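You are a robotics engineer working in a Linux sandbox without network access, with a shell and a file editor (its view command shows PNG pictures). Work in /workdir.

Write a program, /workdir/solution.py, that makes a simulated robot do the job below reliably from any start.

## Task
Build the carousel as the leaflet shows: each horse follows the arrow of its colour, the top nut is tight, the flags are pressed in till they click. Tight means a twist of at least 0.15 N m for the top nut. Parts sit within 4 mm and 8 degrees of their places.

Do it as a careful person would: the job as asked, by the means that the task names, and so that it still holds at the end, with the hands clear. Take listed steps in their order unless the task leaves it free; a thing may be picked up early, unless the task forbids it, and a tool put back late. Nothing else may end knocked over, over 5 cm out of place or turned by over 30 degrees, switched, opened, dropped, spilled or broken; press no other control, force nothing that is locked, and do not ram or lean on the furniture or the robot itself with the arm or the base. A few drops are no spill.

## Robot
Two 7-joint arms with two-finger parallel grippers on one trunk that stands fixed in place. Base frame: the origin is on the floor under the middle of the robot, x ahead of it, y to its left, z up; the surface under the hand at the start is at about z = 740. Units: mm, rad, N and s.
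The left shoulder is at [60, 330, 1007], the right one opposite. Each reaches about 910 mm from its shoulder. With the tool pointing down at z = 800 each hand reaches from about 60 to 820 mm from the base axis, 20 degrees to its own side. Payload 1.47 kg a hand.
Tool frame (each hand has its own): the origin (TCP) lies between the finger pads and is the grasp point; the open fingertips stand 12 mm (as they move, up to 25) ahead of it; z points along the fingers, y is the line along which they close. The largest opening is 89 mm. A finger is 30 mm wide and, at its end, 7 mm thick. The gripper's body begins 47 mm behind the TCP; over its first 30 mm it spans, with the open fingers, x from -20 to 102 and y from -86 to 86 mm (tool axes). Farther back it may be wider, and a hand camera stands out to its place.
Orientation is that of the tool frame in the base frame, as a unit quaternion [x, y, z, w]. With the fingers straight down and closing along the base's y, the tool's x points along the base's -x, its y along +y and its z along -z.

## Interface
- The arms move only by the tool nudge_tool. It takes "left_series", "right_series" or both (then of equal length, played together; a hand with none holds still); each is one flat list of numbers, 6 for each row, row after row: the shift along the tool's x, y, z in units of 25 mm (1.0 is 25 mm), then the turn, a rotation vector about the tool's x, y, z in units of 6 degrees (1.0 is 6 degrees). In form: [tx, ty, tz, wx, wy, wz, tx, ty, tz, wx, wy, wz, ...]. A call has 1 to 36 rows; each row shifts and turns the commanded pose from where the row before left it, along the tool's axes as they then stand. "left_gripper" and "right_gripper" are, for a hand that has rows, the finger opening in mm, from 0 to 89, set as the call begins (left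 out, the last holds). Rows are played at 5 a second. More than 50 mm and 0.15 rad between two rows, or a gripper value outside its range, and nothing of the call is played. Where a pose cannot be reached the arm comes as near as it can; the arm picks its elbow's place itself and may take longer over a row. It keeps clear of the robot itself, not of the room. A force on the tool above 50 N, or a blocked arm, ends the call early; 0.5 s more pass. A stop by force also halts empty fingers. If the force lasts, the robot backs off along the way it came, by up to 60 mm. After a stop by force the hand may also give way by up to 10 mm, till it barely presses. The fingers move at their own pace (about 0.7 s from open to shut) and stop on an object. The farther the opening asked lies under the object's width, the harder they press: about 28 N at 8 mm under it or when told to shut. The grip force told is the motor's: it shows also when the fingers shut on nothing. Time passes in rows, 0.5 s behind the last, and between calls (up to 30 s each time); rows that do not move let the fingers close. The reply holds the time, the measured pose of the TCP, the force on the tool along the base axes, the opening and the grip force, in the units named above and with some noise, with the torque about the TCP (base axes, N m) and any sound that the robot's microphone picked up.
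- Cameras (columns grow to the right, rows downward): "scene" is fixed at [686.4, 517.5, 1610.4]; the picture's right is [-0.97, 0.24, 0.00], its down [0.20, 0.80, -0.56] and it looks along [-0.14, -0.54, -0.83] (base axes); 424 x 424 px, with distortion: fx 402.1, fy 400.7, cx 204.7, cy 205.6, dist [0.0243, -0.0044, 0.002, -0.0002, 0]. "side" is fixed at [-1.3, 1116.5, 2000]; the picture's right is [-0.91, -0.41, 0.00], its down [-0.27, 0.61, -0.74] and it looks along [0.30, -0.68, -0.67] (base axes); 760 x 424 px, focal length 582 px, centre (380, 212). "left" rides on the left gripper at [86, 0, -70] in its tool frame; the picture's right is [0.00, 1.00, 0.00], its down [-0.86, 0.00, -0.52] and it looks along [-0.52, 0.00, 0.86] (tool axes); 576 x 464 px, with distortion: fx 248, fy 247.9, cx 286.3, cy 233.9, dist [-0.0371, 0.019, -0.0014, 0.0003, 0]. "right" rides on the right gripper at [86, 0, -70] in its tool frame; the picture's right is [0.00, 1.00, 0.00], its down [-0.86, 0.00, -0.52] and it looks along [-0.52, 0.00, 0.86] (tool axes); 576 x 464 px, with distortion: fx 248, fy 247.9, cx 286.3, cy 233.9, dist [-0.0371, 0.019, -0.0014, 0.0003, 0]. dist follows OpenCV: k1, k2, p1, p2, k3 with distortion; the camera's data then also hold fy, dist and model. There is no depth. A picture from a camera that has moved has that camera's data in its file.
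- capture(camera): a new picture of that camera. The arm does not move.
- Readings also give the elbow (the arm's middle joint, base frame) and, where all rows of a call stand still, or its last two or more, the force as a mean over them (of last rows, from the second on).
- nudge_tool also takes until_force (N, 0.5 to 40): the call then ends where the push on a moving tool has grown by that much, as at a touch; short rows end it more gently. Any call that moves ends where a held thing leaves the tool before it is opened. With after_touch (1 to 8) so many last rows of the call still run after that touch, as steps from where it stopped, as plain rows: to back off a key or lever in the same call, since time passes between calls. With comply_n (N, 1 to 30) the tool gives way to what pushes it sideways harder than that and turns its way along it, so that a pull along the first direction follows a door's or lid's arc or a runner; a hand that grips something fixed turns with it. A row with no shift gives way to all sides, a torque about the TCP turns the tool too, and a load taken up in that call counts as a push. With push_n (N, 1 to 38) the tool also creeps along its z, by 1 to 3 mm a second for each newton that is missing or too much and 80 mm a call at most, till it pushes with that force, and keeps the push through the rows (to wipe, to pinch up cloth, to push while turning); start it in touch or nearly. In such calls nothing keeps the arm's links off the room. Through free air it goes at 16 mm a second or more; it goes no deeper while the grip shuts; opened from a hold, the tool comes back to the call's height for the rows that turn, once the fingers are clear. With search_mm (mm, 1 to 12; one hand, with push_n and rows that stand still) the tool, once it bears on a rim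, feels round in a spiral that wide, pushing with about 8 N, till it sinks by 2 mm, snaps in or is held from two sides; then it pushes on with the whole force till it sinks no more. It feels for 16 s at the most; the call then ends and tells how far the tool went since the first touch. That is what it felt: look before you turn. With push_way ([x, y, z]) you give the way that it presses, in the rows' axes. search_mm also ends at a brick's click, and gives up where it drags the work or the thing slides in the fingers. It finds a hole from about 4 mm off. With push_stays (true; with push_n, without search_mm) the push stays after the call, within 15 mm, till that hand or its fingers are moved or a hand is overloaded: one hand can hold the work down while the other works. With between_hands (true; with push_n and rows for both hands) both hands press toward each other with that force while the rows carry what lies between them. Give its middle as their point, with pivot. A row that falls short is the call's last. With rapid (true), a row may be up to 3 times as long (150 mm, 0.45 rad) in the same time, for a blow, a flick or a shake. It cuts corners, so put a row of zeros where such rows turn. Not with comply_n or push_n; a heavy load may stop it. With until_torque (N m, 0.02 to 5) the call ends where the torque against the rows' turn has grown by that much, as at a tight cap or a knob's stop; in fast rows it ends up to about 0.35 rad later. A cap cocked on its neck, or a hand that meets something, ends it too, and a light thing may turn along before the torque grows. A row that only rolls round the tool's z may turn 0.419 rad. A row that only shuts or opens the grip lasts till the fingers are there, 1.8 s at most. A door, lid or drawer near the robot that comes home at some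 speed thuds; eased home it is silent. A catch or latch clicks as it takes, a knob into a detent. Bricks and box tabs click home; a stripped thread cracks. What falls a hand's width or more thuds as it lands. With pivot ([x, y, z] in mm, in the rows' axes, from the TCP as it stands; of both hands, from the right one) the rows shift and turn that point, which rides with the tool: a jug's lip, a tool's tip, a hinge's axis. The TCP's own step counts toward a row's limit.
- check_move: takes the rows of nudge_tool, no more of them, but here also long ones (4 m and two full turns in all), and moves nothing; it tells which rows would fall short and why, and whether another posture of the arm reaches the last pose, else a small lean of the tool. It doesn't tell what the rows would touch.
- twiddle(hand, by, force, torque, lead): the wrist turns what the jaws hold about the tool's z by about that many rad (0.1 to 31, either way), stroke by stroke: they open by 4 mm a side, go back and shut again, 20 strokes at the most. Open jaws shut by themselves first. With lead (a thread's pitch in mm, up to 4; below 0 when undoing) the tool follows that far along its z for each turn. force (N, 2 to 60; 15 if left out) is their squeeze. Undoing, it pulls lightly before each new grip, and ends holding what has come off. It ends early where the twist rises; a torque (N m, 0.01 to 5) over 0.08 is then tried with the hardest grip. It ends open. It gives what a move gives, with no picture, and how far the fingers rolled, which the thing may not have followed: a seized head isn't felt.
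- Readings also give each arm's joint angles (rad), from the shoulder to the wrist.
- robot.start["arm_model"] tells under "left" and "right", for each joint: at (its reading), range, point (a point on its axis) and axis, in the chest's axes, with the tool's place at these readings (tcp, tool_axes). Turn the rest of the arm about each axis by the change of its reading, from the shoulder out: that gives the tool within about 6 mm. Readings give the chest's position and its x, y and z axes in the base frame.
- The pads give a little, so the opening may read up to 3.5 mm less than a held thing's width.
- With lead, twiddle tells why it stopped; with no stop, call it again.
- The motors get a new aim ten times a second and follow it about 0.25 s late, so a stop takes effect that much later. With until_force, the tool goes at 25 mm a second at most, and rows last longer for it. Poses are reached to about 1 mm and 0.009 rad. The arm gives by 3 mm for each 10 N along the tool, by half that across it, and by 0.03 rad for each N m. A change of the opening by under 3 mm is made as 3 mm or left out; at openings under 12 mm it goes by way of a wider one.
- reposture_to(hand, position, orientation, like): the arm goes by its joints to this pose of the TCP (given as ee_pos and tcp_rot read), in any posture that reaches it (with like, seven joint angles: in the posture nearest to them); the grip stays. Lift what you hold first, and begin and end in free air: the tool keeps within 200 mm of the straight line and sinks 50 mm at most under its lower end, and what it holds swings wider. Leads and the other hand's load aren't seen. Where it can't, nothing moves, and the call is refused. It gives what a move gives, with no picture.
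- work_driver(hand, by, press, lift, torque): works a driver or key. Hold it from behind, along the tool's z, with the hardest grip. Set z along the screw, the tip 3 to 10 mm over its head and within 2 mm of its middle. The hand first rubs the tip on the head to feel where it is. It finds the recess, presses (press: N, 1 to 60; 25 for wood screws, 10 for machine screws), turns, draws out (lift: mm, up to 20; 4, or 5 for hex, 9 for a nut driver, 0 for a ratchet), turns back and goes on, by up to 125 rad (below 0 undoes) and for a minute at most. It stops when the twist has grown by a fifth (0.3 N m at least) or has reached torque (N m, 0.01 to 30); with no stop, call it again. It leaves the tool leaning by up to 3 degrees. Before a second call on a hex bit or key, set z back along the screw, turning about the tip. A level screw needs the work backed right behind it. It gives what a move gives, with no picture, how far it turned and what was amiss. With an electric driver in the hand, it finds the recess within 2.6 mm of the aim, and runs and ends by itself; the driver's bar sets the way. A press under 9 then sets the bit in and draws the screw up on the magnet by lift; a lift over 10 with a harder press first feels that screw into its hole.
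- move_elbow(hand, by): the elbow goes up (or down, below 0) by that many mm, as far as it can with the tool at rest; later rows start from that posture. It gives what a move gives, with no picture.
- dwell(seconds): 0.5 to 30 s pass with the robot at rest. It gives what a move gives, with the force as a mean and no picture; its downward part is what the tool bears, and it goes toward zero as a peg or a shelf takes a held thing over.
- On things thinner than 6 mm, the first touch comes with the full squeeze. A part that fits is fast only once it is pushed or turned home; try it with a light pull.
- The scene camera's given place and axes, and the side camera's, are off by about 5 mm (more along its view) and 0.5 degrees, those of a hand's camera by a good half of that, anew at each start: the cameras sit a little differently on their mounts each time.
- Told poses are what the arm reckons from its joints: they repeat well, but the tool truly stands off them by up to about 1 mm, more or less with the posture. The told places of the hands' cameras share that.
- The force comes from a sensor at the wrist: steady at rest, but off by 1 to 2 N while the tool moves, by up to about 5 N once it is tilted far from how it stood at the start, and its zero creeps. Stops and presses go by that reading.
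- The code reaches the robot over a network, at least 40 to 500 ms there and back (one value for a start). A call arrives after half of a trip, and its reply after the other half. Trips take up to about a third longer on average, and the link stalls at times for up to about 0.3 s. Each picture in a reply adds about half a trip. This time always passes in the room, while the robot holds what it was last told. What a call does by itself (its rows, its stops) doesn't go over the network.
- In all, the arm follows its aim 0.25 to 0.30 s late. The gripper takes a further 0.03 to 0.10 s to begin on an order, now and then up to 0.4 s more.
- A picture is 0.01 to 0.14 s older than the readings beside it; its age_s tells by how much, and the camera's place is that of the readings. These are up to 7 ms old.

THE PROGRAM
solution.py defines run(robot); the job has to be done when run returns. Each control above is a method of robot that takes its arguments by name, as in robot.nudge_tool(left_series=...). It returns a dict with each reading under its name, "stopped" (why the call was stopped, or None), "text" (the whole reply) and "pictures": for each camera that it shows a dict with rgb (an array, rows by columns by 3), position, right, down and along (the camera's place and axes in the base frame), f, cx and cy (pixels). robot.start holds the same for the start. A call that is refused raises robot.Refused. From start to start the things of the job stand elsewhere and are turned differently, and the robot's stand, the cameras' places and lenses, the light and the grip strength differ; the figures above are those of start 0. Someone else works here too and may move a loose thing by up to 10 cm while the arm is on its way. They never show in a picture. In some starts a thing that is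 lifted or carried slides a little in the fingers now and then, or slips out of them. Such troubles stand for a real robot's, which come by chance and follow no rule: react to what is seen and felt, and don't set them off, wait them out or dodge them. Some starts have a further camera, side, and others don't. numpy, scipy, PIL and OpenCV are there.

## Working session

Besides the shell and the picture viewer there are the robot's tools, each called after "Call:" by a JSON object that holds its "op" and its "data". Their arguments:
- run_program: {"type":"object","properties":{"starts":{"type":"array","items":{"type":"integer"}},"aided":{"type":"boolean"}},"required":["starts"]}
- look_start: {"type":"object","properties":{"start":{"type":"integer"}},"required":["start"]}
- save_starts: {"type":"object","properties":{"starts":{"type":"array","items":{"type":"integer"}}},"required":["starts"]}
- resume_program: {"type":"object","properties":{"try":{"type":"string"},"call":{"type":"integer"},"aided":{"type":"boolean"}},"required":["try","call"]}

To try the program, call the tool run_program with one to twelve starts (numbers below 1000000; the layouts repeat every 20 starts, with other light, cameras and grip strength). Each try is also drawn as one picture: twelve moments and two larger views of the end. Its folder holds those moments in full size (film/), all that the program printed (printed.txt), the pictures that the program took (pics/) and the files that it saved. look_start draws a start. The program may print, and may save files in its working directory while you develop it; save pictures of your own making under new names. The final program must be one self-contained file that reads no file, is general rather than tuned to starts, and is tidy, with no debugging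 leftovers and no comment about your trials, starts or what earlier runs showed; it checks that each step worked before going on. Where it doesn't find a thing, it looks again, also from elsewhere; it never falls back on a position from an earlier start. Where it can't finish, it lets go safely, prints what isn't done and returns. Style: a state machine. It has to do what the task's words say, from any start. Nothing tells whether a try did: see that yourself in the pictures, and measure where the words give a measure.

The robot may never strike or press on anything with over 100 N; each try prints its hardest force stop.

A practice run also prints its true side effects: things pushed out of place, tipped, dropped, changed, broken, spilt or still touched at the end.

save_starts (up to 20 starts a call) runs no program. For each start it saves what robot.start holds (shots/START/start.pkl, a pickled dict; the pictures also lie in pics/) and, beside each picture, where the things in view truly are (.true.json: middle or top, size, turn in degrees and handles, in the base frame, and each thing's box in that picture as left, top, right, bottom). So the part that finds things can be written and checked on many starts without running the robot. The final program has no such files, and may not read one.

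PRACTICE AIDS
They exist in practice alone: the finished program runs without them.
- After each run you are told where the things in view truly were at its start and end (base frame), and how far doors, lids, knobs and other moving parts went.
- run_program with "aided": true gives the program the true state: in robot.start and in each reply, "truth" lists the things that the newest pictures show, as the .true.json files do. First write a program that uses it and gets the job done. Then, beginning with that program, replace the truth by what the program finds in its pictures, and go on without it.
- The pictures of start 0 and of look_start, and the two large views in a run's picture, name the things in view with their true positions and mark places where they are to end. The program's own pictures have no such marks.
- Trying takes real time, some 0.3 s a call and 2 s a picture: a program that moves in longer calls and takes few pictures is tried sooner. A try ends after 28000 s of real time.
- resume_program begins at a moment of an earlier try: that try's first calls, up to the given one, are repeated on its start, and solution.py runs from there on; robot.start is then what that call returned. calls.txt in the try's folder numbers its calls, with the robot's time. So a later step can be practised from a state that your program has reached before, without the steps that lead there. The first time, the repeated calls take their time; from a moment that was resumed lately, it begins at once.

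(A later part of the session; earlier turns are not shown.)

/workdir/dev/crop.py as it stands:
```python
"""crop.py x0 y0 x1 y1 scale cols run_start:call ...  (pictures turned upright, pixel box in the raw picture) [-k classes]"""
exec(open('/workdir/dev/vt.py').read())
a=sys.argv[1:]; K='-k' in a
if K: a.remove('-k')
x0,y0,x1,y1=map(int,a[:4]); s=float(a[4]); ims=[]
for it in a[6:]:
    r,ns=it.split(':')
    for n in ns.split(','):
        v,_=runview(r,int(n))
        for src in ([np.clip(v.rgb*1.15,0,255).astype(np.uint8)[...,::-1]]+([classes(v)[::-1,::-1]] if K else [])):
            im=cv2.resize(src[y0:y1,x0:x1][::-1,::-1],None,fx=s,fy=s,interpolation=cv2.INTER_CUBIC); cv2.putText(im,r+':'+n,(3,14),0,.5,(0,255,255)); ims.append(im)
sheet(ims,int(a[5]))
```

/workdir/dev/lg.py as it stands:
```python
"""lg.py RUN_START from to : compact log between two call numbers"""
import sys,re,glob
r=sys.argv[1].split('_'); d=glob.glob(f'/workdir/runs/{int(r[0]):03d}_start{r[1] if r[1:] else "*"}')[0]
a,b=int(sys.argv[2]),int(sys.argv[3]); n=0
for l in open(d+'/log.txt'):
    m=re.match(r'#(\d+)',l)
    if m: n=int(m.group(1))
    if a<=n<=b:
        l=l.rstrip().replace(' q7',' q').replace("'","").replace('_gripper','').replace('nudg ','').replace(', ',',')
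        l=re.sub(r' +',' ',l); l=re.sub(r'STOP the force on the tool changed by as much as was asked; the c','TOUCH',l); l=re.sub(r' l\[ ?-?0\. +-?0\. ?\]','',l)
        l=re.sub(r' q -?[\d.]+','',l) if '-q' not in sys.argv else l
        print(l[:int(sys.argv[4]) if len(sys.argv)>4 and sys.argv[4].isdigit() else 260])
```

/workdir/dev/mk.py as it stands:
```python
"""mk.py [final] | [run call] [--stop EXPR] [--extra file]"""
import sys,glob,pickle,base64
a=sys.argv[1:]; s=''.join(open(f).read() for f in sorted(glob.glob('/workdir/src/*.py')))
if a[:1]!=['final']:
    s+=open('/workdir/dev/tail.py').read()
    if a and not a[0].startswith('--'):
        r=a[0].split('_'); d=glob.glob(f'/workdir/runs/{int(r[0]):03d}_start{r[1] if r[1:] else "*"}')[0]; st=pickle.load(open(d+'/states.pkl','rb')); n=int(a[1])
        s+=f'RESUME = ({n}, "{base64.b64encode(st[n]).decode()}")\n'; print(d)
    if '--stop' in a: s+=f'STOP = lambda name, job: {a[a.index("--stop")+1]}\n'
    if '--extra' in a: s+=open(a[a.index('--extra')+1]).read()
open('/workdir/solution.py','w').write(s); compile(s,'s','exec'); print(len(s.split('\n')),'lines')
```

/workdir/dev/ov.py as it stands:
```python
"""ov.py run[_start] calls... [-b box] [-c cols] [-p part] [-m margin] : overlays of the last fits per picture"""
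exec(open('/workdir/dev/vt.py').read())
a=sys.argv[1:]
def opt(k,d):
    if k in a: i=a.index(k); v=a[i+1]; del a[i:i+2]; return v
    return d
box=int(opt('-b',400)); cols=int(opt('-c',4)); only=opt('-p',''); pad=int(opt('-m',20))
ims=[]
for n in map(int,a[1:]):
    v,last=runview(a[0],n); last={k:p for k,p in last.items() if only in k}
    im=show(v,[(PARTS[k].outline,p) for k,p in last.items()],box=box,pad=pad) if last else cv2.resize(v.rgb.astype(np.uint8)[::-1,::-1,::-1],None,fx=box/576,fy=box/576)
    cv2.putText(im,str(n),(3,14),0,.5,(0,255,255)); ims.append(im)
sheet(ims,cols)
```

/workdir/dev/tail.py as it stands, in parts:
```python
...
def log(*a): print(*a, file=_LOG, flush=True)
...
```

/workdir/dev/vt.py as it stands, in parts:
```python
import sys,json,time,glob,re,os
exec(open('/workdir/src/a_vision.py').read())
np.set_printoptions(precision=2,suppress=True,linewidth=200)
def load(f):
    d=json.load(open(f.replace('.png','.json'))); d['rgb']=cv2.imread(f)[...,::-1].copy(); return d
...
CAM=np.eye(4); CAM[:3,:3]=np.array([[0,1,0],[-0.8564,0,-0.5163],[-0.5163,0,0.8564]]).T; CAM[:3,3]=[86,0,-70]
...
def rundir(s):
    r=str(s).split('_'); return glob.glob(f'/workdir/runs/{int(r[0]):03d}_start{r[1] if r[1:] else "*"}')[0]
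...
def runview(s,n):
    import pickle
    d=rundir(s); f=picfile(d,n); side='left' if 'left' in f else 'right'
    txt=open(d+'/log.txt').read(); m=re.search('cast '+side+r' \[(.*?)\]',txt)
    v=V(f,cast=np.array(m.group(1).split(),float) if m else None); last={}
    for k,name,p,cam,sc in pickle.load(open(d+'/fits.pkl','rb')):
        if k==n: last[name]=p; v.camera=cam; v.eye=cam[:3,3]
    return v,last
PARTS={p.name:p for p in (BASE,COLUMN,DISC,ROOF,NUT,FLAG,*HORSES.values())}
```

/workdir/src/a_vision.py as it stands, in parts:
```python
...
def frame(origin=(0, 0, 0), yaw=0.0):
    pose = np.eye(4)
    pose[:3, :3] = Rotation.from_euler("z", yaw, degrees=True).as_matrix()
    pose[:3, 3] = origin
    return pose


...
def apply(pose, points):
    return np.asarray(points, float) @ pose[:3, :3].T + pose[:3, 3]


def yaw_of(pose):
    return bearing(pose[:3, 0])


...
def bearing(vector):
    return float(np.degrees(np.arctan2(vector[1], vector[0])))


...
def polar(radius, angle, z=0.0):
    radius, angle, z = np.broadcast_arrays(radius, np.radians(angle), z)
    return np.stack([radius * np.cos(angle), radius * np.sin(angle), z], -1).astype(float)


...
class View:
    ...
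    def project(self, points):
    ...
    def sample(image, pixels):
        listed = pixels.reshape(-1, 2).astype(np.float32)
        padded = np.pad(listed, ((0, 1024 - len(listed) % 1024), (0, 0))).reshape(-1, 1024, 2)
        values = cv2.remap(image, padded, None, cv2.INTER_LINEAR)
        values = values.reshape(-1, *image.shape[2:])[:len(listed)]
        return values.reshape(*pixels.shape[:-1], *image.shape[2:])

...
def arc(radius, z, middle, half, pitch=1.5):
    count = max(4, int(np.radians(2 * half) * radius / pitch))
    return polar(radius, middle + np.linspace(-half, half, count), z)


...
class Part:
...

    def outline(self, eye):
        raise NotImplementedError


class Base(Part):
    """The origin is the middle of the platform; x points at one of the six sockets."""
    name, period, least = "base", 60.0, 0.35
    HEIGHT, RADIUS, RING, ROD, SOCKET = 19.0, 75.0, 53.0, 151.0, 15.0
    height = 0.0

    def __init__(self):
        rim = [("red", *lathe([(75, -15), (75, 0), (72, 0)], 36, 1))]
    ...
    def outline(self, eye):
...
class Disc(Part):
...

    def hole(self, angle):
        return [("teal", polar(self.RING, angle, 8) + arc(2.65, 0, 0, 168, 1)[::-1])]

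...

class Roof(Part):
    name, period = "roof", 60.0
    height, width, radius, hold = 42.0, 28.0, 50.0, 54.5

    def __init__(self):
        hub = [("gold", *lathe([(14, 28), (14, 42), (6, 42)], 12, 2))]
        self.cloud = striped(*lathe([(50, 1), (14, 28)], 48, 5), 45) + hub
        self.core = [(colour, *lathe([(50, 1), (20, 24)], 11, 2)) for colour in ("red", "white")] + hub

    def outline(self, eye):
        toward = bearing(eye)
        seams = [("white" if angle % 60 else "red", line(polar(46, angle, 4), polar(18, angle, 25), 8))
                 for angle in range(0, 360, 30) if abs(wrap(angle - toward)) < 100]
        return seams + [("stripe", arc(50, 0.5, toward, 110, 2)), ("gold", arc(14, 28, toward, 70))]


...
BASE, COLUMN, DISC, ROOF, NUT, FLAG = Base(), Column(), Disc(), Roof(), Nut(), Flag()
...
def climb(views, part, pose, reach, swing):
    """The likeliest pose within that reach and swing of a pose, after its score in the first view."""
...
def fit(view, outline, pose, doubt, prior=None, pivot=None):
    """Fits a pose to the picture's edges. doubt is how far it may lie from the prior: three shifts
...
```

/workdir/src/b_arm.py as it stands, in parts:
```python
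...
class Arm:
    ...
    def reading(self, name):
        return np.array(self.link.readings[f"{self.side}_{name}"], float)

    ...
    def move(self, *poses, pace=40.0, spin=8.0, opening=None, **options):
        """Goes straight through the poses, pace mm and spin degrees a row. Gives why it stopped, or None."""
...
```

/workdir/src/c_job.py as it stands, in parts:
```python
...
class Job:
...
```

```bash
cd /workdir && python3 dev/lg.py 16 0 400 190 | grep -v "n16\| n1 " | sed 's/(d column/(col/; s/column/col/; s/y disc/disc/; s/d roof/roof/; s/op nut/nut/; s/\.0\b//g' | awk 'NR<18 || NR>42'
```

```text
 TT [(col,[597,20,812],-88,0),(disc,[599,20,867],-90,0),(roof,[599,20,885],-90,0),(nut,[598,20,930],90,0)]
#236 392.9 r n6 {push_n: 8} [599,20.2,941.6] b-20 [0.3 0.2] F [-3.7,-2,8] Mz 0.04 op 24.8
#237 394.7 r n6 {push_n: 8} [598.4,21.4,941.2] b-129.9 [0.3 0.4] F [-5.2,-0.6,7.4] Mz 0.03 op 24.8
#238 395.8 r n2 {push_n: 8} [598.2,21.5,941] b-139.1 [0. 0.3] F [-4.4,-0.6,8.2] Mz 0.03 op 24.8
#239 397.4 r n2 {right: 39} [598.1,21.5,941] b-139.4 [0. 0.3] F [-0.5,-0.6,0.4] Mz 0.02 op 39.2
 TT [(col,[598,22,812],-90,0),(disc,[600,22,867],-91,0),(roof,[600,22,885],-91,0),(nut,[599,22,929],-138,0)]
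#243 405.1 r n2 {right: 0} [597.7,22.4,940.3] b-172.2 [0.3 0. ] F [0,-2.4,0.1] Mz 0 op 24.8
#244 407.1 r n6 {push_n: 8} [598.4,23.8,939.7] b78.1 [-0.3 -0.2] F [2.3,0.2,5.9] Mz 0.04 op 24.8
#245 409 r n6 {push_n: 8} [599.3,22,939] b-32.2 [-0.4 -0.2] F [0.2,-3.4,8.1] Mz 0.03 op 24.8
#246 411 r n6 {push_n: 8} [597.6,22.2,938.7] b-132.6 [-0. 0.1] F [-3.3,-3.9,7.5] Mz 0.04 op 24.8
#247 412.7 r n2 {right: 39} [597.4,21.9,938.6] b-132.7 [-0.2 0.2] F [-0.3,-0.3,-0.1] Mz 0.02 op 38.4
 TT [(col,[598,22,812],-90,0),(disc,[599,23,867],-92,0),(roof,[599,23,885],-92,0),(nut,[599,23,928],-102,0)]
#251 418.8 r n2 {right: 0} [597.3,22.6,939.3] b-170.5 [-0.4 0.1] F [-1,1.8,0.3] Mz 0.01 op 24.4
#252 420.6 r n6 {push_n: 8} [599.3,22.1,938.8] b79.6 [-0.6 -0.4] F [2.6,2.5,6.3] Mz 0.02 op 24.4
#253 422.4 r n6 {push_n: 8} [599.9,20.9,938] b-30.5 [-1. -0.2] F [2.1,-0.4,8] Mz 0.04 op 24.4
#254 424.3 r n6 {push_n: 8} [598.7,20.7,937.5] b-131.7 [-0.5 -0.3] F [-1.9,-1.3,7.6] Mz 0.03 op 24.4
#255 425.9 r n2 {right: 39} [598.6,20.6,937.5] b-131.8 [-0.5 -0.3] F [-0.2,-0.4,0.1] Mz 0.01 op 39.2
#289 481.8 r n2 {right: 39} [598.9,19.7,930.5] b-136.7 [-0.2 -0.2] F [-0.3,-0.3,0.4] Mz 0.01 op 38.4
 TT [(col,[599,21,812],-98,0),(disc,[600,21,867],-102,0),(roof,[600,21,885],-102,0),(nut,[600,21,923],101,0)]
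#293 488.3 r n2 {right: 0} [597.2,21.7,930.9] b-170.4 [0.1 0. ] F [-1.7,-2.6,0.8] Mz 0 op 24.8
#294 490.1 r n6 {push_n: 8} [599.8,22.2,930.6] b79.5 [-0.3 -0.2] F [2,-1.9,8.7] Mz 0.07 op 24.8
#295 492 r n6 {push_n: 8} [598.7,20.5,930.6] b-30.4 [-0.3 -0.2] F [-2.5,-5.7,9] Mz 0.01 op 24.8
#296 493.8 r n6 {push_n: 8} [596,24.2,930.5] b-130.8 [-0.3 -0.1] F [-5.1,-1.3,10.4] Mz 0.05 op 23.9
#297 495.9 r n2 {right: 39} [595.9,24.2,930.4] b-131 [-0.2 -0.2] F [0.1,-0.5,0.1] Mz 0.01 op 39.2
 TT [(col,[597,26,812],-110,0),(disc,[598,26,867],-115,0),(roof,[598,27,885],-115,0),(nut,[598,26,923],154,0)]
#301 502.1 r n2 {right: 0} [597.5,22.4,931.2] b-169 [-0.1 -0.1] F [-1.4,1.1,2.2] Mz 0 op 24.8
#302 504 r n6 {push_n: 8} [599.9,21.5,930.2] b81.1 [-0.3 0. ] F [0.8,-0.6,8.1] Mz 0.23 op 23.9
 TT [(col,[599,20,812],-136,0),(disc,[600,19,867],-141,0),(roof,[600,20,884],-141,0),(nut,[600,19,921],66,0)]
#304 505.6 r n4 {push_n: 25} [600.7,21.2,930] b65.9 [-0.6 -0.4] F [-4.7,-5.1,24.8] Mz 0.09 op 23.9
 TT [(col,[599,20,812],-136,0),(disc,[600,19,867],-141,0),(roof,[600,20,884],-142,0),(nut,[600,19,921],51,0)]
#306 507.2 r n4 {push_n: 25} [601.2,21.1,929.8] b50.8 [-0.7 -0.2] F [-4.7,-5.6,24.3] Mz 0.1 op 23.9
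 TT [(col,[599,20,812],-136,0),(disc,[600,19,867],-142,0),(roof,[600,20,884],-142,0),(nut,[600,19,921],35,0)]
#308 508.8 r n4 {push_n: 25} [601.7,20.7,929.8] b35.7 [-0.7 -0.4] F [-3.5,-4.4,24.3] Mz 0.14 op 23.9
 TT [(col,[599,20,812],-137,0),(disc,[600,19,867],-143,0),(roof,[600,20,884],-143,0),(nut,[600,19,921],20,0)]
#310 510.4 r n4 {push_n: 25} [602,20.3,930] b20.5 [-0.7 -0.4] F [-4.2,-5.8,24.7] Mz 0.17 op 23.9
 TT [(col,[600,20,812],-137,0),(disc,[601,20,867],-144,0),(roof,[600,20,884],-144,0),(nut,[600,19,921],5,0)]
#312 512 r n4 {push_n: 25} [601.6,19.8,929.9] b6.2 [-0.9 -0.4] F [-4.8,-6.8,24.6] Mz 0.41 op 24.4
 TT [(col,[600,20,812],-137,0),(disc,[601,20,867],-144,0),(roof,[601,21,884],-145,0),(nut,[600,20,921],-6,0)]
#314 514.2 r n2 {right: 39} [601.9,19.8,930.1] b6.2 [-0.7 -0.5] F [-0.2,-0.6,0.3] Mz 0.01 op 38.4
 TT [(col,[600,20,812],-138,0),(disc,[601,20,867],-144,0),(roof,[601,21,885],-145,0),(nut,[600,20,923],-6,0)]
```

```bash
cd /workdir && python3 - <<'EOF'
s=open('dev/mk.py').read()
s=s.replace("base64.b64encode(st[n])","base64.b64encode(st[max(k for k in st if k<=n)])")
open('dev/mk.py','w').write(s)
EOF
sed -n '295,303p' runs/016_start3/calls.txt; head -3 runs/016_start3/calls.txt
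cat > dev/x2.py <<'EOF'

def truth(job, names=("nut", "disc", "pink")):
    r = job.link.robot.capture(camera="scene"); _N[0] += 1
    log("      TT", [(t["name"][-4:], t.get("centre") or t.get("top"), t.get("yaw")) for t in r["truth"] if any(n in t["name"] for n in names)])
def tighten(self):
    arm = self.arm
    arm.aim = arm.pose
    truth(self)
    arm.move(*[arm.aim] * 8, push_n=25)
    truth(self)
    def screw(turn, **k):
        arm.move(arm.aim @ frame((0, 0, 0), turn), spin=5, **k)
        return arm.reading("moment")[2]
    for k in range(40):
        t = screw(5, push_n=25)
        if k % 6 == 5: truth(self)
        if t > 0.38: break
    truth(self)
    for k in range(24):
        t = screw(-4, push_n=25)
        if k % 6 == 5: truth(self)
    raise SystemExit
Job.tighten = tighten
EOF
python3 dev/mk.py 16_3 301 --extra dev/x2.py
```

```text
295 492.0 s nudge_tool
296 493.8 s nudge_tool
297 495.9 s nudge_tool
298 496.0 s capture
299 499.9 s nudge_tool
300 500.7 s nudge_tool
301 502.1 s nudge_tool
302 504.0 s nudge_tool
303 504.1 s capture
1 2.3 s reposture_to
2 4.4 s reposture_to
3 4.5 s captureTraceback (most recent call last):
  File "/workdir/dev/mk.py", line 7, in <module>
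    r=a[0].split('_'); d=glob.glob(f'/workdir/runs/{int(r[0]):03d}_start{r[1] if r[1:] else "*"}')[0]; st=pickle.load(open(d+'/states.pkl','rb')); n=int(a[1])
                                                                                                                      ~~~~^^^^^^^^^^^^^^^^^^^^^^
FileNotFoundError: [Errno 2] No such file or directory: '/workdir/runs/016_start3/states.pkl'
```

Call:
{"op": "resume_program", "data": {"try": "016_start3", "call": 301, "aided": true}}

```text
start 3: the program ran to its end; ended at 825 s after 307 calls; force stops 2, the hardest at 50 N; side effects: carousel board is still touched; picture: runs/017_start3/film.png
truly, at the start (base frame, mm): striped column middle [578.0, -305.0, 793.0], turned -90.0 degrees; pink horse middle [483.0, 335.0, 800.0], turned -90.0 degrees; white horse middle [568.0, 255.0, 800.0], turned -90.0 degrees; teal horse middle [483.0, 255.0, 800.0], turned -90.0 degrees; pink horse middle [483.0, 175.0, 800.0], turned -90.0 degrees; white horse middle [568.0, 335.0, 800.0], turned -90.0 degrees; teal horse middle [568.0, 175.0, 800.0], turned -90.0 degrees; canopy disc middle [663.0, -185.0, 772.0], turned -90.0 degrees; striped roof middle [503.0, -165.0, 770.0], turned -90.0 degrees; top nut middle [488.0, -290.0, 766.0], turned 90.0 degrees; flag peg middle [658.0, 343.0, 774.0], turned -90.0 degrees; flag peg middle [658.0, 301.0, 774.0], turned -90.0 degrees; flag peg middle [658.0, 259.0, 774.0], turned -90.0 degrees; flag peg middle [658.0, 217.0, 774.0], turned -90.0 degrees; flag peg middle [658.0, 175.0, 774.0], turned -90.0 degrees; flag peg middle [658.0, 133.0, 774.0], turned -90.0 degrees
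truly, at the end (base frame, mm): striped column middle [460.0, -103.0, 812.0], turned 178.0 degrees; pink horse middle [461.0, -49.0, 804.0], turned 178.0 degrees; white horse middle [414.0, -74.0, 804.0], turned -122.0 degrees; teal horse middle [506.0, -78.0, 804.0], turned 118.0 degrees; pink horse middle [457.0, -156.0, 804.0], turned -2.0 degrees; white horse middle [504.0, -131.0, 804.0], turned 58.0 degrees; canopy disc middle [459.0, -103.0, 867.0], turned 171.0 degrees; striped roof middle [459.0, -102.0, 885.0], turned 173.0 degrees; top nut middle [459.0, -103.0, 923.0], turned -49.0 degrees; flag peg middle [651.0, 344.0, 774.0], turned -90.0 degrees; flag peg middle [651.0, 302.0, 774.0], turned -90.0 degrees; flag peg middle [652.0, 260.0, 774.0], turned -90.0 degrees; flag peg middle [652.0, 218.0, 774.0], turned -90.0 degrees; flag peg middle [652.0, 176.0, 774.0], turned -90.0 degrees; flag peg middle [652.0, 134.0, 774.0], turned -90.0 degrees; carousel board middle [593.0, 20.0, 751.0], turned -90.0 degrees
dev stop
calls 541 real 924 sim 825.2
```

```bash
cd /workdir && python3 dev/lg.py 17 0 600 170 | grep -v "n16\| n1 " | sed 's/(d column/(col/; s/column/col/; s/y disc/disc/; s/d roof/roof/; s/op nut/nut/; s/\.0\b//g' | awk 'NR<32' | cut -c1-150; grep -n STOP runs/017_start3/log.txt | cut -c1-200 | head -5; ls runs/016_start3
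```

```text
 TT [(col,[598,23,812],-110,0),(disc,[599,23,867],-115,0),(roof,[598,23,885],-115,0),(nut,[598,22,922],154,0)]
#236 504.2 r n6 {push_n: 8} [599.4,21.4,930.2] b80.8 [-0.2 0. ] F [0.3,-0.8,7.8] Mz 0.2 op 24.4
 TT [(col,[599,19,812],-160,0),(disc,[600,18,867],-165,0),(roof,[599,19,884],-165,0),(nut,[599,18,922],67,0)]
#238 505.8 r n4 {push_n: 25} [600.3,21.4,930.3] b65.6 [-0.6 -0.3] F [-6.3,-4.6,24.7] Mz 0.06 op 23.9
#239 507.7 r n6 {push_n: 8} [599.1,22.1,930.2] b-44 [-0.2 -0.2] F [-2.3,-0.4,8.2] Mz 0.23 op 24.8
 TT [(col,[599,24,812],165,0),(disc,[599,23,867],159,0),(roof,[599,23,884],159,0),(nut,[599,23,921],-49,0)]
#241 509.3 r n4 {push_n: 25} [599.2,22.8,929.6] b-59.2 [-0.7 -0.3] F [-9.1,-3.8,24.1] Mz 0.12 op 24.8
 TT [(col,[599,24,812],164,0),(disc,[599,23,867],158,0),(roof,[600,24,884],158,0),(nut,[599,23,921],-57,0)]
#243 510.9 r n4 {push_n: 25} [599.5,22.6,929.6] b-74 [-0.6 -0.2] F [-7.6,-3.4,25] Mz 0.08 op 24.8
 TT [(col,[600,24,812],164,0),(disc,[600,23,867],158,0),(roof,[600,24,884],157,0),(nut,[599,24,921],-65,0)]
#245 512.5 r n4 {push_n: 25} [599.5,23,929.5] b-88.9 [-0.8 -0.5] F [-7.6,-3.3,24.7] Mz 0.33 op 24.4
 TT [(col,[600,25,812],164,0),(disc,[600,24,867],157,0),(roof,[600,24,884],157,0),(nut,[600,24,921],-65,0)]
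#247 514.1 r n4 {push_n: 25} [599.6,24.6,929.5] b-103.8 [-0.8 -0.5] F [-6.8,-1.5,26.3] Mz 0.24 op 24.8
 TT [(col,[600,25,812],164,0),(disc,[600,24,867],157,0),(roof,[601,24,884],156,0),(nut,[600,24,921],-66,0)]
#249 515.7 r n4 {push_n: 25} [600.1,24.9,929.6] b-118.9 [-1. -0.8] F [-3.6,0.5,24.9] Mz 0.12 op 24.8
 TT [(col,[600,25,812],163,0),(disc,[600,24,867],156,0),(roof,[601,24,884],156,0),(nut,[600,24,921],-66,0)]
#251 517.3 r n4 {push_n: 25} [599.9,24.2,929.6] b-133.8 [-1. -0.6] F [-5,-0.9,24.4] Mz 0.21 op 24.4
 TT [(col,[600,25,812],163,0),(disc,[600,24,867],156,0),(roof,[601,24,884],156,0),(nut,[600,24,921],-66,0)]
#253 519.5 r n2 {right: 39} [599.6,23.5,929.8] b-133.9 [-0.8 -0.7] F [-0.3,-0.5,0.3] Mz 0.01 op 39.2
 TT [(col,[600,24,812],163,0),(disc,[600,23,867],156,0),(roof,[601,24,885],156,0),(nut,[600,24,923],-66,0)]
#257 525.8 r n2 {right: 0} [597.3,22.1,929.7] b-170.1 [ 0.1 -0.2] F [-0.5,-0.7,0.3] Mz 0.01 op 0
#258 527.3 r n4 {push_n: 25} [597.7,22.3,905.2] b175.2 [ 0.2 -0.1] F [-0.4,-0.6,0.4] Mz 0.01 op 0
#259 529.1 r n6 {push_n: 8} [599.6,23.1,898.4] b64.6 [-0.4 -0.5] F [3,0.8,6.6] Mz 0.04 op 0
#260 530.9 r n6 {push_n: 8} [597.3,22.8,888.4] b-45.4 [0. 0.1] F [-0.4,-1.1,2] Mz 0.02 op 0
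#261 532.7 r n4 {push_n: 8} [600.1,21.1,888.7] b-131.8 [-0.3 -0.2] F [3.5,-1.4,9.2] Mz 0.09 op 0
 TT [(col,[562,-30,812],168,0),(disc,[562,-31,867],162,0),(roof,[563,-31,885],162,0),(nut,[562,-31,922],-59,0)]
#263 533.9 r n2 {push_n: 25} [601,20.5,888.8] b-137.5 [-0.4 0.1] F [-0.6,-3.7,21] Mz 0.14 op 0
 TT [(col,[562,-30,812],168,0),(disc,[562,-31,867],162,0),(roof,[563,-31,884],162,0),(nut,[562,-31,921],-59,0)]
#265 536.6 r n2 {right: 39} [600.7,20.4,888.4] b-137.8 [-0.3 0.1] F [-0.3,-0.9,2.3] Mz 0.01 op 38.8
 TT [(col,[562,-33,811],167,0),(disc,[562,-33,867],161,0),(roof,[562,-33,884],162,0),(nut,[562,-34,922],-60,0)]
#269 540.1 r n2 {right: 0} [597.5,21.4,888.2] b-121.8 [-0.3 -0.6] F [-0.3,-0.5,0.5] Mz 0.01 op 0
33:#267 537.9 nudg r n16  [600.8, 25.5, 888.4] b-121.7 [-0.3 -0.3] F [-1.1, -1.4, 3.2] Mz 0.02 op 38.8 q7 2.587 STOP the force on the tool passed its limit at 50 N (the readings 
36:#270 541.3 nudg r n4 {'push_n': 25} [599.8, 23.0, 888.7] b-126.9 [-0.2 -0.6] F [-0.1, -0.6, 0.9] Mz 0.0 op 0.0 q7 2.665 STOP the force on the tool passed its limit at 50 N (the readings 
114:#348 632.9 nudg r n4 {'push_n': 25} [598.5, 29.3, 773.8] b157.2 [-0.5 -0.8] F [-1.3, -1.2, 1.4] Mz -0.01 op 0.0 q7 -1.876 STOP the held thing left the tool; the commanded pose is now the  
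123:#357 646.6 nudg r n1  [598.4, 22.0, 773.7] b-175.5 [-0.1 -0.2] F [-0.7, -0.2, 1.8] Mz 0.0 op 37.9 q7 -2.32 STOP the held thing left the tool; the commanded pose is now the  
125:#359 649.3 nudg r n6 {'push_n': 8} [598.7, 20.8, 773.9] b171.5 [-0.1 -0.1] F [-1.8, -0.4, 2.4] Mz 0.0 op 0.0 q7 -2.114 STOP the held thing left the tool; the commanded pose is now the  
calls.txt
film
film.png
fits.pkl
log.txt
pics
printed.txt
solution.py
```

```bash
cd /workdir && grep TT runs/016_start3/log.txt | sed 's/column/col/; s/y disc/disc/; s/d roof/roof/; s/op nut/nut/; s/\.0\b//g' | cut -c1-150 | head -10; for s in 1 2 3 5; do n=$(grep "^== RELEASE.*nut" runs/015_start$s/log.txt | sed 's/.*#\([0-9]*\).*/\1/'); t=$(grep "^== TIGHTEN" runs/015_start$s/log.txt | sed 's/.*#\([0-9]*\).*/\1/'); python3 dev/lg.py 15_$s $((t-9)) $((t-1)) | grep "^ T" | tail -4 | tr '\n' ' '; echo;  python3 dev/lg.py 15_$s $((n)) $((n+4)) 150 | grep "^ T" | tr '\n' ' '; echo; python3 dev/lg.py 15_$s $((n)) $((n+60)) 150 | grep "^ T .*horse" | head -1; done
```

```text
      TT [('col', [597, 20, 812], -88, 0), ('disc', [599, 20, 867], -90, 0), ('roof', [599, 20, 885], -90, 0), ('nut', [598, 20, 930], 90, 0)]
      TT [('col', [598, 22, 812], -90, 0), ('disc', [600, 22, 867], -91, 0), ('roof', [600, 22, 885], -91, 0), ('nut', [599, 22, 929], -138, 0)]
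      TT [('col', [598, 22, 812], -90, 0), ('disc', [599, 23, 867], -92, 0), ('roof', [599, 23, 885], -92, 0), ('nut', [599, 23, 928], -102, 0)]
      TT [('col', [599, 21, 812], -91, 0), ('disc', [600, 22, 867], -93, 0), ('roof', [600, 21, 885], -93, 0), ('nut', [600, 21, 927], -62, 0)]
      TT [('col', [598, 21, 812], -92, 0), ('disc', [600, 22, 867], -93, 0), ('roof', [600, 21, 885], -93, 0), ('nut', [599, 21, 926], -22, 0)]
      TT [('col', [598, 20, 812], -92, 0), ('disc', [600, 21, 867], -94, 0), ('roof', [600, 21, 885], -94, 0), ('nut', [599, 21, 925], 26, 0)]
      TT [('col', [598, 23, 812], -95, 0), ('disc', [599, 23, 867], -97, 0), ('roof', [599, 23, 885], -97, 0), ('nut', [599, 23, 924], 62, 0)]
      TT [('col', [599, 21, 812], -98, 0), ('disc', [600, 21, 867], -102, 0), ('roof', [600, 21, 885], -102, 0), ('nut', [600, 21, 923], 101, 0)]
      TT [('col', [597, 26, 812], -110, 0), ('disc', [598, 26, 867], -115, 0), ('roof', [598, 27, 885], -115, 0), ('nut', [598, 26, 923], 154, 0)]
      TT [('col', [599, 20, 812], -136, 0), ('disc', [600, 19, 867], -141, 0), ('roof', [600, 20, 884], -141, 0), ('nut', [600, 19, 921], 66, 0)]
 T striped column [597.0,20.0,812.0] -89.0 0  T canopy disc [599.0,20.0,867.0] -90.0 0  T striped roof [599.0,20.0,885.0] -88.0 0  T top nut [598.0,20.0,948.0] 90.0 0 
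 T striped column [596.0,17.0,812.0] -92.0 0  T canopy disc [597.0,18.0,867.0] -94.0 0  T striped roof [597.0,17.0,885.0] -92.0 0  T top nut [596.0,17.0,923.0] 91.0 0 
 T white horse [568.0,-27.0,804.0] -33.0 0
 T striped column [599.0,19.0,812.0] -88.0 0  T canopy disc [599.0,21.0,867.0] -90.0 0  T striped roof [599.0,20.0,885.0] -90.0 0  T top nut [599.0,19.0,947.0] 90.0 0 
 T striped column [597.0,16.0,812.0] -91.0 0  T canopy disc [598.0,16.0,867.0] -93.0 0  T striped roof [597.0,16.0,885.0] -94.0 0  T top nut [597.0,16.0,923.0] 141.0 0 
 T white horse [568.0,-28.0,804.0] -32.0 0
 T striped column [597.0,20.0,812.0] -88.0 0  T canopy disc [599.0,20.0,867.0] -90.0 0  T striped roof [599.0,20.0,885.0] -90.0 0  T top nut [599.0,20.0,947.0] 90.0 0 
 T striped column [588.0,16.0,812.0] -100.0 0  T pink horse [641.0,5.0,804.0] 78.0 0  T canopy disc [590.0,16.0,867.0] -104.0 0  T striped roof [590.0,16.0,885.0] -104.0 0  T top nut [589.0,16.0,923.0] 96.0 0 
 T pink horse [641.0,5.0,804.0] 78.0 0
 T striped column [599.0,19.0,812.0] -87.0 0  T canopy disc [599.0,20.0,867.0] -90.0 0  T striped roof [599.0,20.0,885.0] -88.0 0  T top nut [599.0,19.0,947.0] 90.0 1 
 T striped column [598.0,17.0,812.0] -88.0 0  T canopy disc [597.0,18.0,867.0] -91.0 0  T striped roof [597.0,18.0,885.0] -89.0 0  T top nut [597.0,17.0,923.0] -78.0 0 
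 T white horse [570.0,-28.0,804.0] -31.0 0
```

```bash
cd /workdir && grep -n "PIC\|fit canopy" runs/015_start5/log.txt | sed -n '60,80p' | cut -c1-120; cat > dev/rect.py <<'EOF'
"""rect.py run call part z half : top view of the plane z of the part's frame"""
exec(open('/workdir/dev/vt.py').read())
a=sys.argv[1:]; v,last=runview(a[0],int(a[1])); pose=last[[k for k in last if a[2] in k][0]]; z,h=float(a[3]),float(a[4]); S=900/(2*h)
g=(np.arange(900)-449.5)/S; X,Y=np.meshgrid(g,-g)
im=np.clip(v.sample(v.rgb,v.project(apply(pose,np.stack([X,Y,X*0+z],-1))))*1.3,0,255).astype(np.uint8)[...,::-1].copy()
for k,p in last.items():
    if a[2] in k:
        for _,c in PARTS[k].outline(apply(np.linalg.inv(p),v.eye)):
            for q in c:
                if abs(q[2]-z)<.1: cv2.circle(im,(int(449.5+q[0]*S),int(449.5-q[1]*S)),1,(0,0,255),-1)
for r in (70,76): cv2.circle(im,(450,450),int(r*S),(0,255,255),1)
cv2.imwrite('/workdir/v/a.png',im)
EOF
```

```text
452:#213 PIC right
458:   fit canopy disc 52 [598.7   20.44 855.2 ] y0.4 l[ 0. -0.] d [-0.05  0.02  0.  ]
460:   fit canopy disc 53 [598.7   20.44 855.2 ] y0.4 l[ 0. -0.] d [-0.22 -0.14  0.  ]
461:   fit canopy disc 53 [598.7   20.44 855.2 ] y0.4 l[ 0. -0.] d [-0.05  1.02  0.  ]
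464:#215 PIC right
468:   fit canopy disc 33 [598.74  20.19 855.2 ] y0.5 l[-0. -0.] d [ 0.04 -0.25  0.  ]
470:   fit canopy disc 33 [598.75  20.19 855.2 ] y0.6 l[-0. -0.] d [-0.61 -0.41  0.  ]
471:   fit canopy disc 32 [598.75  20.19 855.2 ] y0.5 l[-0. -0.] d [-1.35  0.26  0.  ]
478:#219 PIC right
482:   fit canopy disc 30 [598.84  20.35 855.2 ] y0.5 l[-0. -0.] d [0.1  0.16 0.  ]
484:   fit canopy disc 30 [598.97  20.37 855.2 ] y0.6 l[-0. -0.] d [-0.39 -0.55  0.  ]
485:   fit canopy disc 26 [599.23  20.43 855.2 ] y0.8 l[-0. -0.] d [-0.61  0.24  0.  ]
493:#224 PIC right
497:   fit canopy disc 33 [598.98  20.49 855.2 ] y0.6 l[-0. -0.] d [0.14 0.14 0.  ]
499:   fit canopy disc 32 [599.01  20.46 855.2 ] y0.6 l[ 0. -0.] d [-0.01  0.11  0.  ]
500:   fit canopy disc 32 [599.01  20.46 855.2 ] y0.6 l[ 0. -0.] d [-0.12  0.02  0.  ]
511:#231 PIC right
515:   fit canopy disc 35 [598.9   20.38 855.2 ] y0.5 l[-0. -0.] d [-0.08 -0.11  0.  ]
517:   fit canopy disc 35 [598.9   20.38 855.2 ] y0.5 l[-0. -0.] d [-0.49 -0.43  0.  ]
518:   fit canopy disc 35 [598.9   20.38 855.2 ] y0.5 l[-0. -0.] d [-0.68 -0.29  0.  ]
524:#234 PIC right
```

```bash
cd /workdir && python3 dev/rect.py 15_5 213 disc 8 90
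```

```text
(no output)
```

View /workdir/v/a.png

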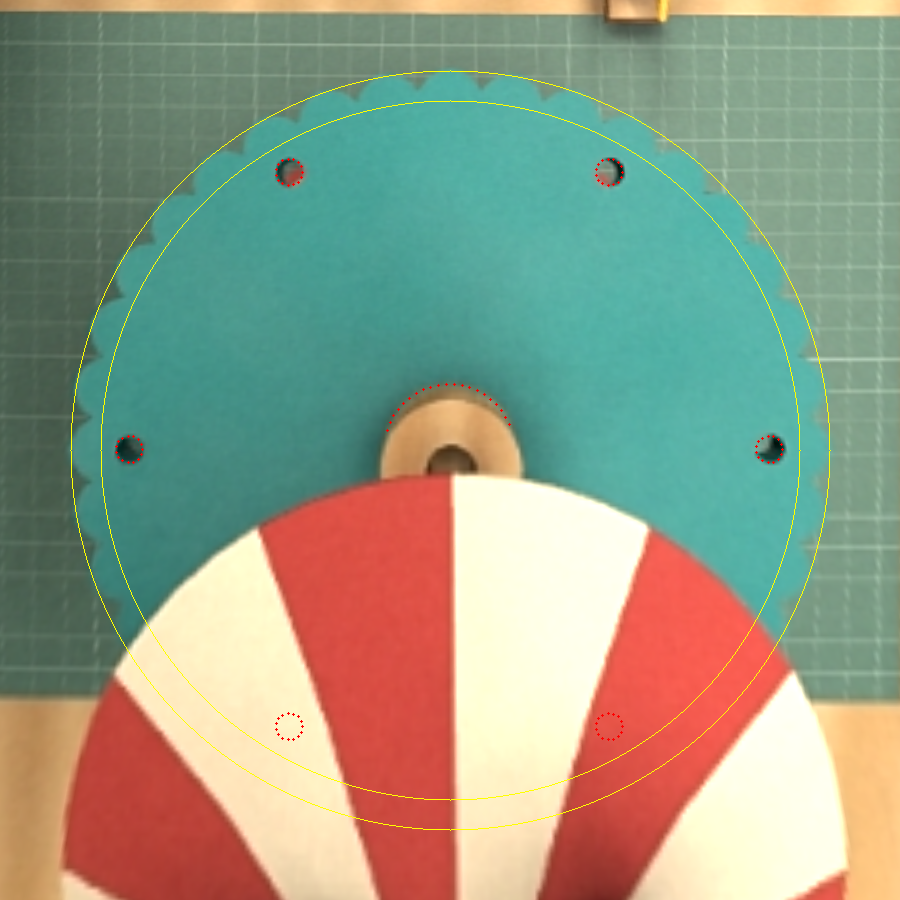

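```bash
cd /workdir && python3 - <<'EOF'
s=open('src/a_vision.py').read()
old=s[s.index("    def hole(self, angle):"):s.index("class Roof(Part):")]
new='''    def outline(self, eye):
        toward = bearing(eye)
        curves = [arc(13, 8, toward, 70)[::-1], arc(13, 23, toward + 180, 70)[::-1]]
        curves += [polar(self.RING, angle, 8) + arc(2.65, 0, 0, 168, 1)[::-1] for angle in range(0, 360, 60)]
        for angle in range(0, 360, 10):
            near = eye @ polar(1, angle) > self.radius
            curves.append(polar(69.2, angle, 0 if near else 8) + arc(6.8, 0, angle, 40, 2))
        return [("teal", curve) for curve in curves]


'''
s=s.replace(old,new); open('src/a_vision.py','w').write(s)
EOF
cat > dev/d1.py <<'EOF'
exec(open('/workdir/dev/vt.py').read())
import pickle
for r in sys.argv[1:]:
    d=rundir(r); F=pickle.load(open(d+'/fits.pkl','rb')); ns=sorted({k for k,name,*_ in F if name=='canopy disc'})
    print(r)
    for n in ns[:22]:
        v,last=runview(r,n); p0=[p for k,name,p,*_ in F if k==n and name=='canopy disc'][0]
        if not 850<p0[2,3]<860: continue
        t=time.time(); c=climb([v],DISC,p0,12,15); p,k=fit(v,DISC.outline,p0,(3,3,0,0,0,2)); p2,k2=fit(v,DISC.outline,c[1],(3,3,0,0,0,2)); p3,k3=fit(v,DISC.outline,p,(3,3,3,0,0,2))
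        print(n,k,p[:2,3],round(yaw_of(p),1),'|',k2,p2[:2,3],round(yaw_of(p2),1),'|',k3,p3[:3,3],f'{time.time()-t:.2f}')
EOF
python3 dev/d1.py 15_3 15_5
```

```text
15_3
196 107 [597.95  20.61] 0.2 | 107 [597.95  20.61] 0.2 | 169 [597.83  20.42 854.99] 0.52
208 138 [598.15  20.42] 0.2 | 138 [598.15  20.42] 0.2 | 138 [598.16  20.42 855.39] 0.43
210 112 [598.02  20.46] 0.2 | 112 [598.01  20.45] 0.2 | 112 [598.03  20.45 855.3 ] 0.49
217 148 [597.93  20.36] 0.2 | 147 [597.94  20.36] 0.2 | 147 [597.94  20.36 855.32] 0.47
229 160 [597.94  20.59] 0.2 | 158 [597.94  20.59] 0.2 | 158 [597.9   20.58 855.12] 0.44
231 130 [598.1   20.54] 0.2 | 130 [598.1   20.52] 0.2 | 130 [598.1   20.54 855.32] 0.51
319 11 [596.35  19.36] -1.7 | 150 [589.14  16.74] -13.5 | 16 [595.35  19.4  854.39] 0.78
333 115 [589.24  16.28] -13.7 | 115 [589.24  16.27] -13.7 | 118 [589.34  16.41 855.06] 0.69
339 105 [589.29  16.37] -13.9 | 103 [589.28  16.38] -13.8 | 107 [589.5   16.6  854.81] 0.77
429 93 [589.02  16.44] -13.8 | 94 [589.02  16.44] -13.8 | 100 [588.95  16.79 854.81] 0.62
435 80 [589.1  16.7] -14.0 | 89 [589.02  16.61] -13.9 | 89 [588.91  16.94 854.86] 0.57
458 56 [589.27  15.68] -13.7 | 56 [589.63  15.87] -13.5 | 93 [588.66  15.75 854.16] 0.67
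464 70 [589.28  15.58] -13.6 | 98 [589.04  15.74] -13.9 | 114 [588.67  15.71 854.48] 0.62
487 25 [588.61  20.01] -14.0 | 59 [588.56  15.7 ] -13.8 | 46 [588.07  16.64 853.9 ] 0.73
495 45 [589.32  17.59] -12.1 | 44 [589.26  17.31] -11.7 | 52 [588.83  16.37 853.86] 0.81
548 27 [589.56  19.14] -13.6 | 39 [589.01  17.52] -11.8 | 34 [588.66  17.67 854.53] 0.81
554 33 [590.78  18.64] -13.6 | 35 [588.85  19.42] -13.4 | 36 [590.75  18.17 854.56] 0.80
15_5
201 122 [598.77  20.56] 0.4 | 120 [598.79  20.55] 0.5 | 177 [598.75  20.29 855.12] 0.64
213 146 [598.79  20.41] 0.5 | 148 [598.79  20.41] 0.5 | 148 [598.78  20.42 855.09] 0.62
215 107 [598.81  20.09] 0.5 | 107 [598.81  20.09] 0.5 | 105 [598.81  20.07 855.05] 0.57
219 105 [598.88  20.28] 0.5 | 106 [598.88  20.28] 0.5 | 108 [598.85  20.25 854.92] 0.74
224 112 [598.92  20.35] 0.5 | 112 [598.92  20.35] 0.5 | 109 [598.9   20.33 854.95] 0.67
231 152 [598.89  20.29] 0.5 | 152 [598.89  20.3 ] 0.5 | 151 [598.88  20.25 855.06] 0.57
242 164 [598.86  20.59] 0.5 | 167 [598.86  20.59] 0.5 | 164 [598.84  20.58 855.05] 0.62
244 137 [598.92  20.09] 0.5 | 137 [598.92  20.09] 0.5 | 137 [598.91  20.06 855.06] 0.69
317 153 [596.86  17.99] -0.8 | 154 [596.86  17.99] -0.8 | 154 [596.88  18.   855.31] 0.70
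337 123 [597.2   17.92] -1.3 | 116 [597.18  17.91] -1.3 | 125 [597.25  18.08 854.92] 0.44
339 117 [597.25  17.84] -1.3 | 118 [597.25  17.84] -1.3 | 118 [597.3   17.97 855.02] 0.43
347 116 [597.39  18.1 ] -1.3 | 103 [597.38  17.97] -1.2 | 117 [597.43  18.16 855.09] 0.61
360 114 [597.52  18.07] -1.3 | 114 [597.52  18.07] -1.3 | 114 [597.54  18.05 855.25] 0.69
366 119 [597.4   17.92] -1.2 | 44 [598.71  17.85] 1.1 | 116 [597.5   17.76 855.46] 0.65
395 96 [597.62  17.56] -1.2 | 97 [597.63  17.56] -1.1 | 99 [597.55  17.54 855.09] 0.62
397 97 [597.7   17.59] -1.1 | 97 [597.7  17.6] -1.1 | 98 [597.63  17.58 855.08] 0.70
403 126 [597.58  17.21] -1.2 | 126 [597.59  17.22] -1.2 | 126 [597.53  17.19 855.07] 0.73
424 41 [597.63  18.72] 0.3 | 83 [597.77  17.67] -1.1 | 81 [597.76  17.68 855.2 ] 0.71
```

```bash
cd /workdir && python3 dev/ov.py 15_4 94 97 103 83 62 77 -b 480 -c 3 -p horse -m 32
```

```text
(no output)
```

View /workdir/v/a.png

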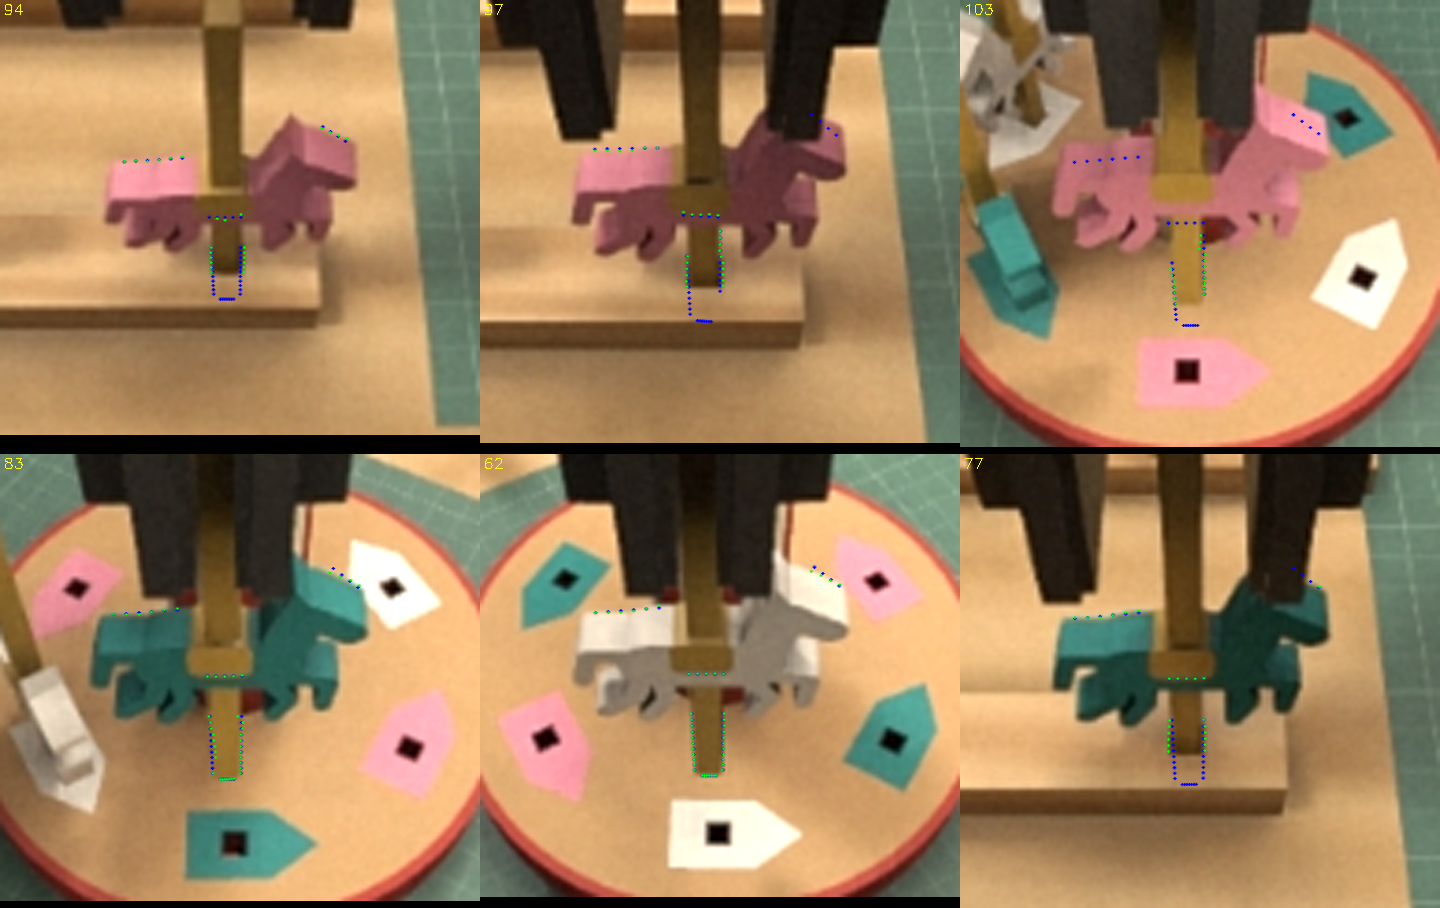

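```bash
cd /workdir && python3 dev/crop.py 246 185 326 335 3.2 6 15_4:97,103,77,83,55,62 15_3:55,61,135,141,94,100; python3 - <<'EOF'
exec(open('/workdir/dev/vt.py').read())
import pickle
for s in range(6):
    d=rundir(f'15_{s}'); F=pickle.load(open(d+'/fits.pkl','rb')); txt=open(d+'/log.txt').read()
    g=[int(x)+3 for x in re.findall(r'== GRASP after #(\d+) \w+ horse',txt)]; c=[int(x) for x in re.findall(r'== CARRY after #(\d+) \w+ horse',txt)]
    out=[]
    for cn in c:
        a=[(k,p,cam,n) for k,nm,p,cam,n in F if 'horse' in nm and k<cn][-1]; b=[(k,p,cam,n) for k,nm,p,cam,n in F if 'horse' in nm and k>cn][0]
        r=[]
        for k,p,cam,n in (a,b):
            q=np.linalg.inv(cam@np.linalg.inv(CAM))@p; r.append(f'{apply(q,(0,0,0))[0]:.1f}/{apply(q,(0,0,50))[0]:.1f}({n})')
        out.append('>'.join(r))
    print(s,'  '.join(out))
EOF
```

```text
0 0.6/0.1(17)>-0.5/-0.7(21)  -0.4/-0.8(21)>-0.6/-0.3(35)  -1.0/-1.3(15)>-1.4/-1.0(33)  -0.3/-0.7(20)>-1.0/-0.5(32)  -0.4/-0.7(20)>-0.8/-0.4(32)  -0.7/-1.0(14)>-3.0/-2.9(18)
1 0.4/0.2(18)>-1.0/-0.2(43)  -0.5/-0.6(19)>-0.9/0.1(34)  -0.4/-0.7(25)>-0.7/-0.3(41)  -0.0/-0.3(18)>-0.7/-0.1(41)  -0.7/-0.7(18)>-1.5/-0.9(38)  -0.2/-0.4(24)>-0.9/-0.6(42)
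2 -2.7/-2.9(20)>-3.1/-2.3(41)  -3.3/-3.4(20)>-4.2/-3.5(34)  -3.0/-3.2(20)>-4.6/-4.0(39)  -3.1/-3.2(20)>-4.1/-3.4(41)  -4.0/-4.2(16)>-4.6/-4.0(34)  -3.8/-3.8(20)>-4.3/-3.7(40)
3 -3.7/-3.6(23)>-4.4/-3.3(41)  -3.6/-3.6(25)>-4.1/-3.3(38)  -4.5/-4.5(23)>-4.7/-4.0(41)  -3.1/-3.3(23)>-3.5/-2.9(40)  -3.2/-3.2(23)>-4.9/-4.3(35)  -3.4/-3.6(19)>-4.0/-3.3(42)
4 -3.2/-3.3(19)>-3.9/-3.0(41)  -3.6/-3.6(19)>-4.0/-3.4(34)  -3.4/-3.5(18)>0.1/0.0(15)
5 -0.7/-0.7(26)>-1.4/-0.8(42)  -1.0/-1.0(19)>-1.7/-1.1(37)  0.1/0.1(15)>-0.4/-0.0(39)  0.3/0.1(19)>-1.5/-1.1(42)  -0.7/-0.7(21)>-1.6/-1.1(35)  0.2/-0.1(17)>-0.7/-0.4(42)Traceback (most recent call last):
  File "/workdir/dev/crop.py", line 9, in <module>
    v,_=runview(r,int(n))
        ~~~~~~~^^^^^^^^^^
  File "<string>", line 39, in runview
  File "<string>", line 36, in picfile
ValueError: 55 is not in list
```

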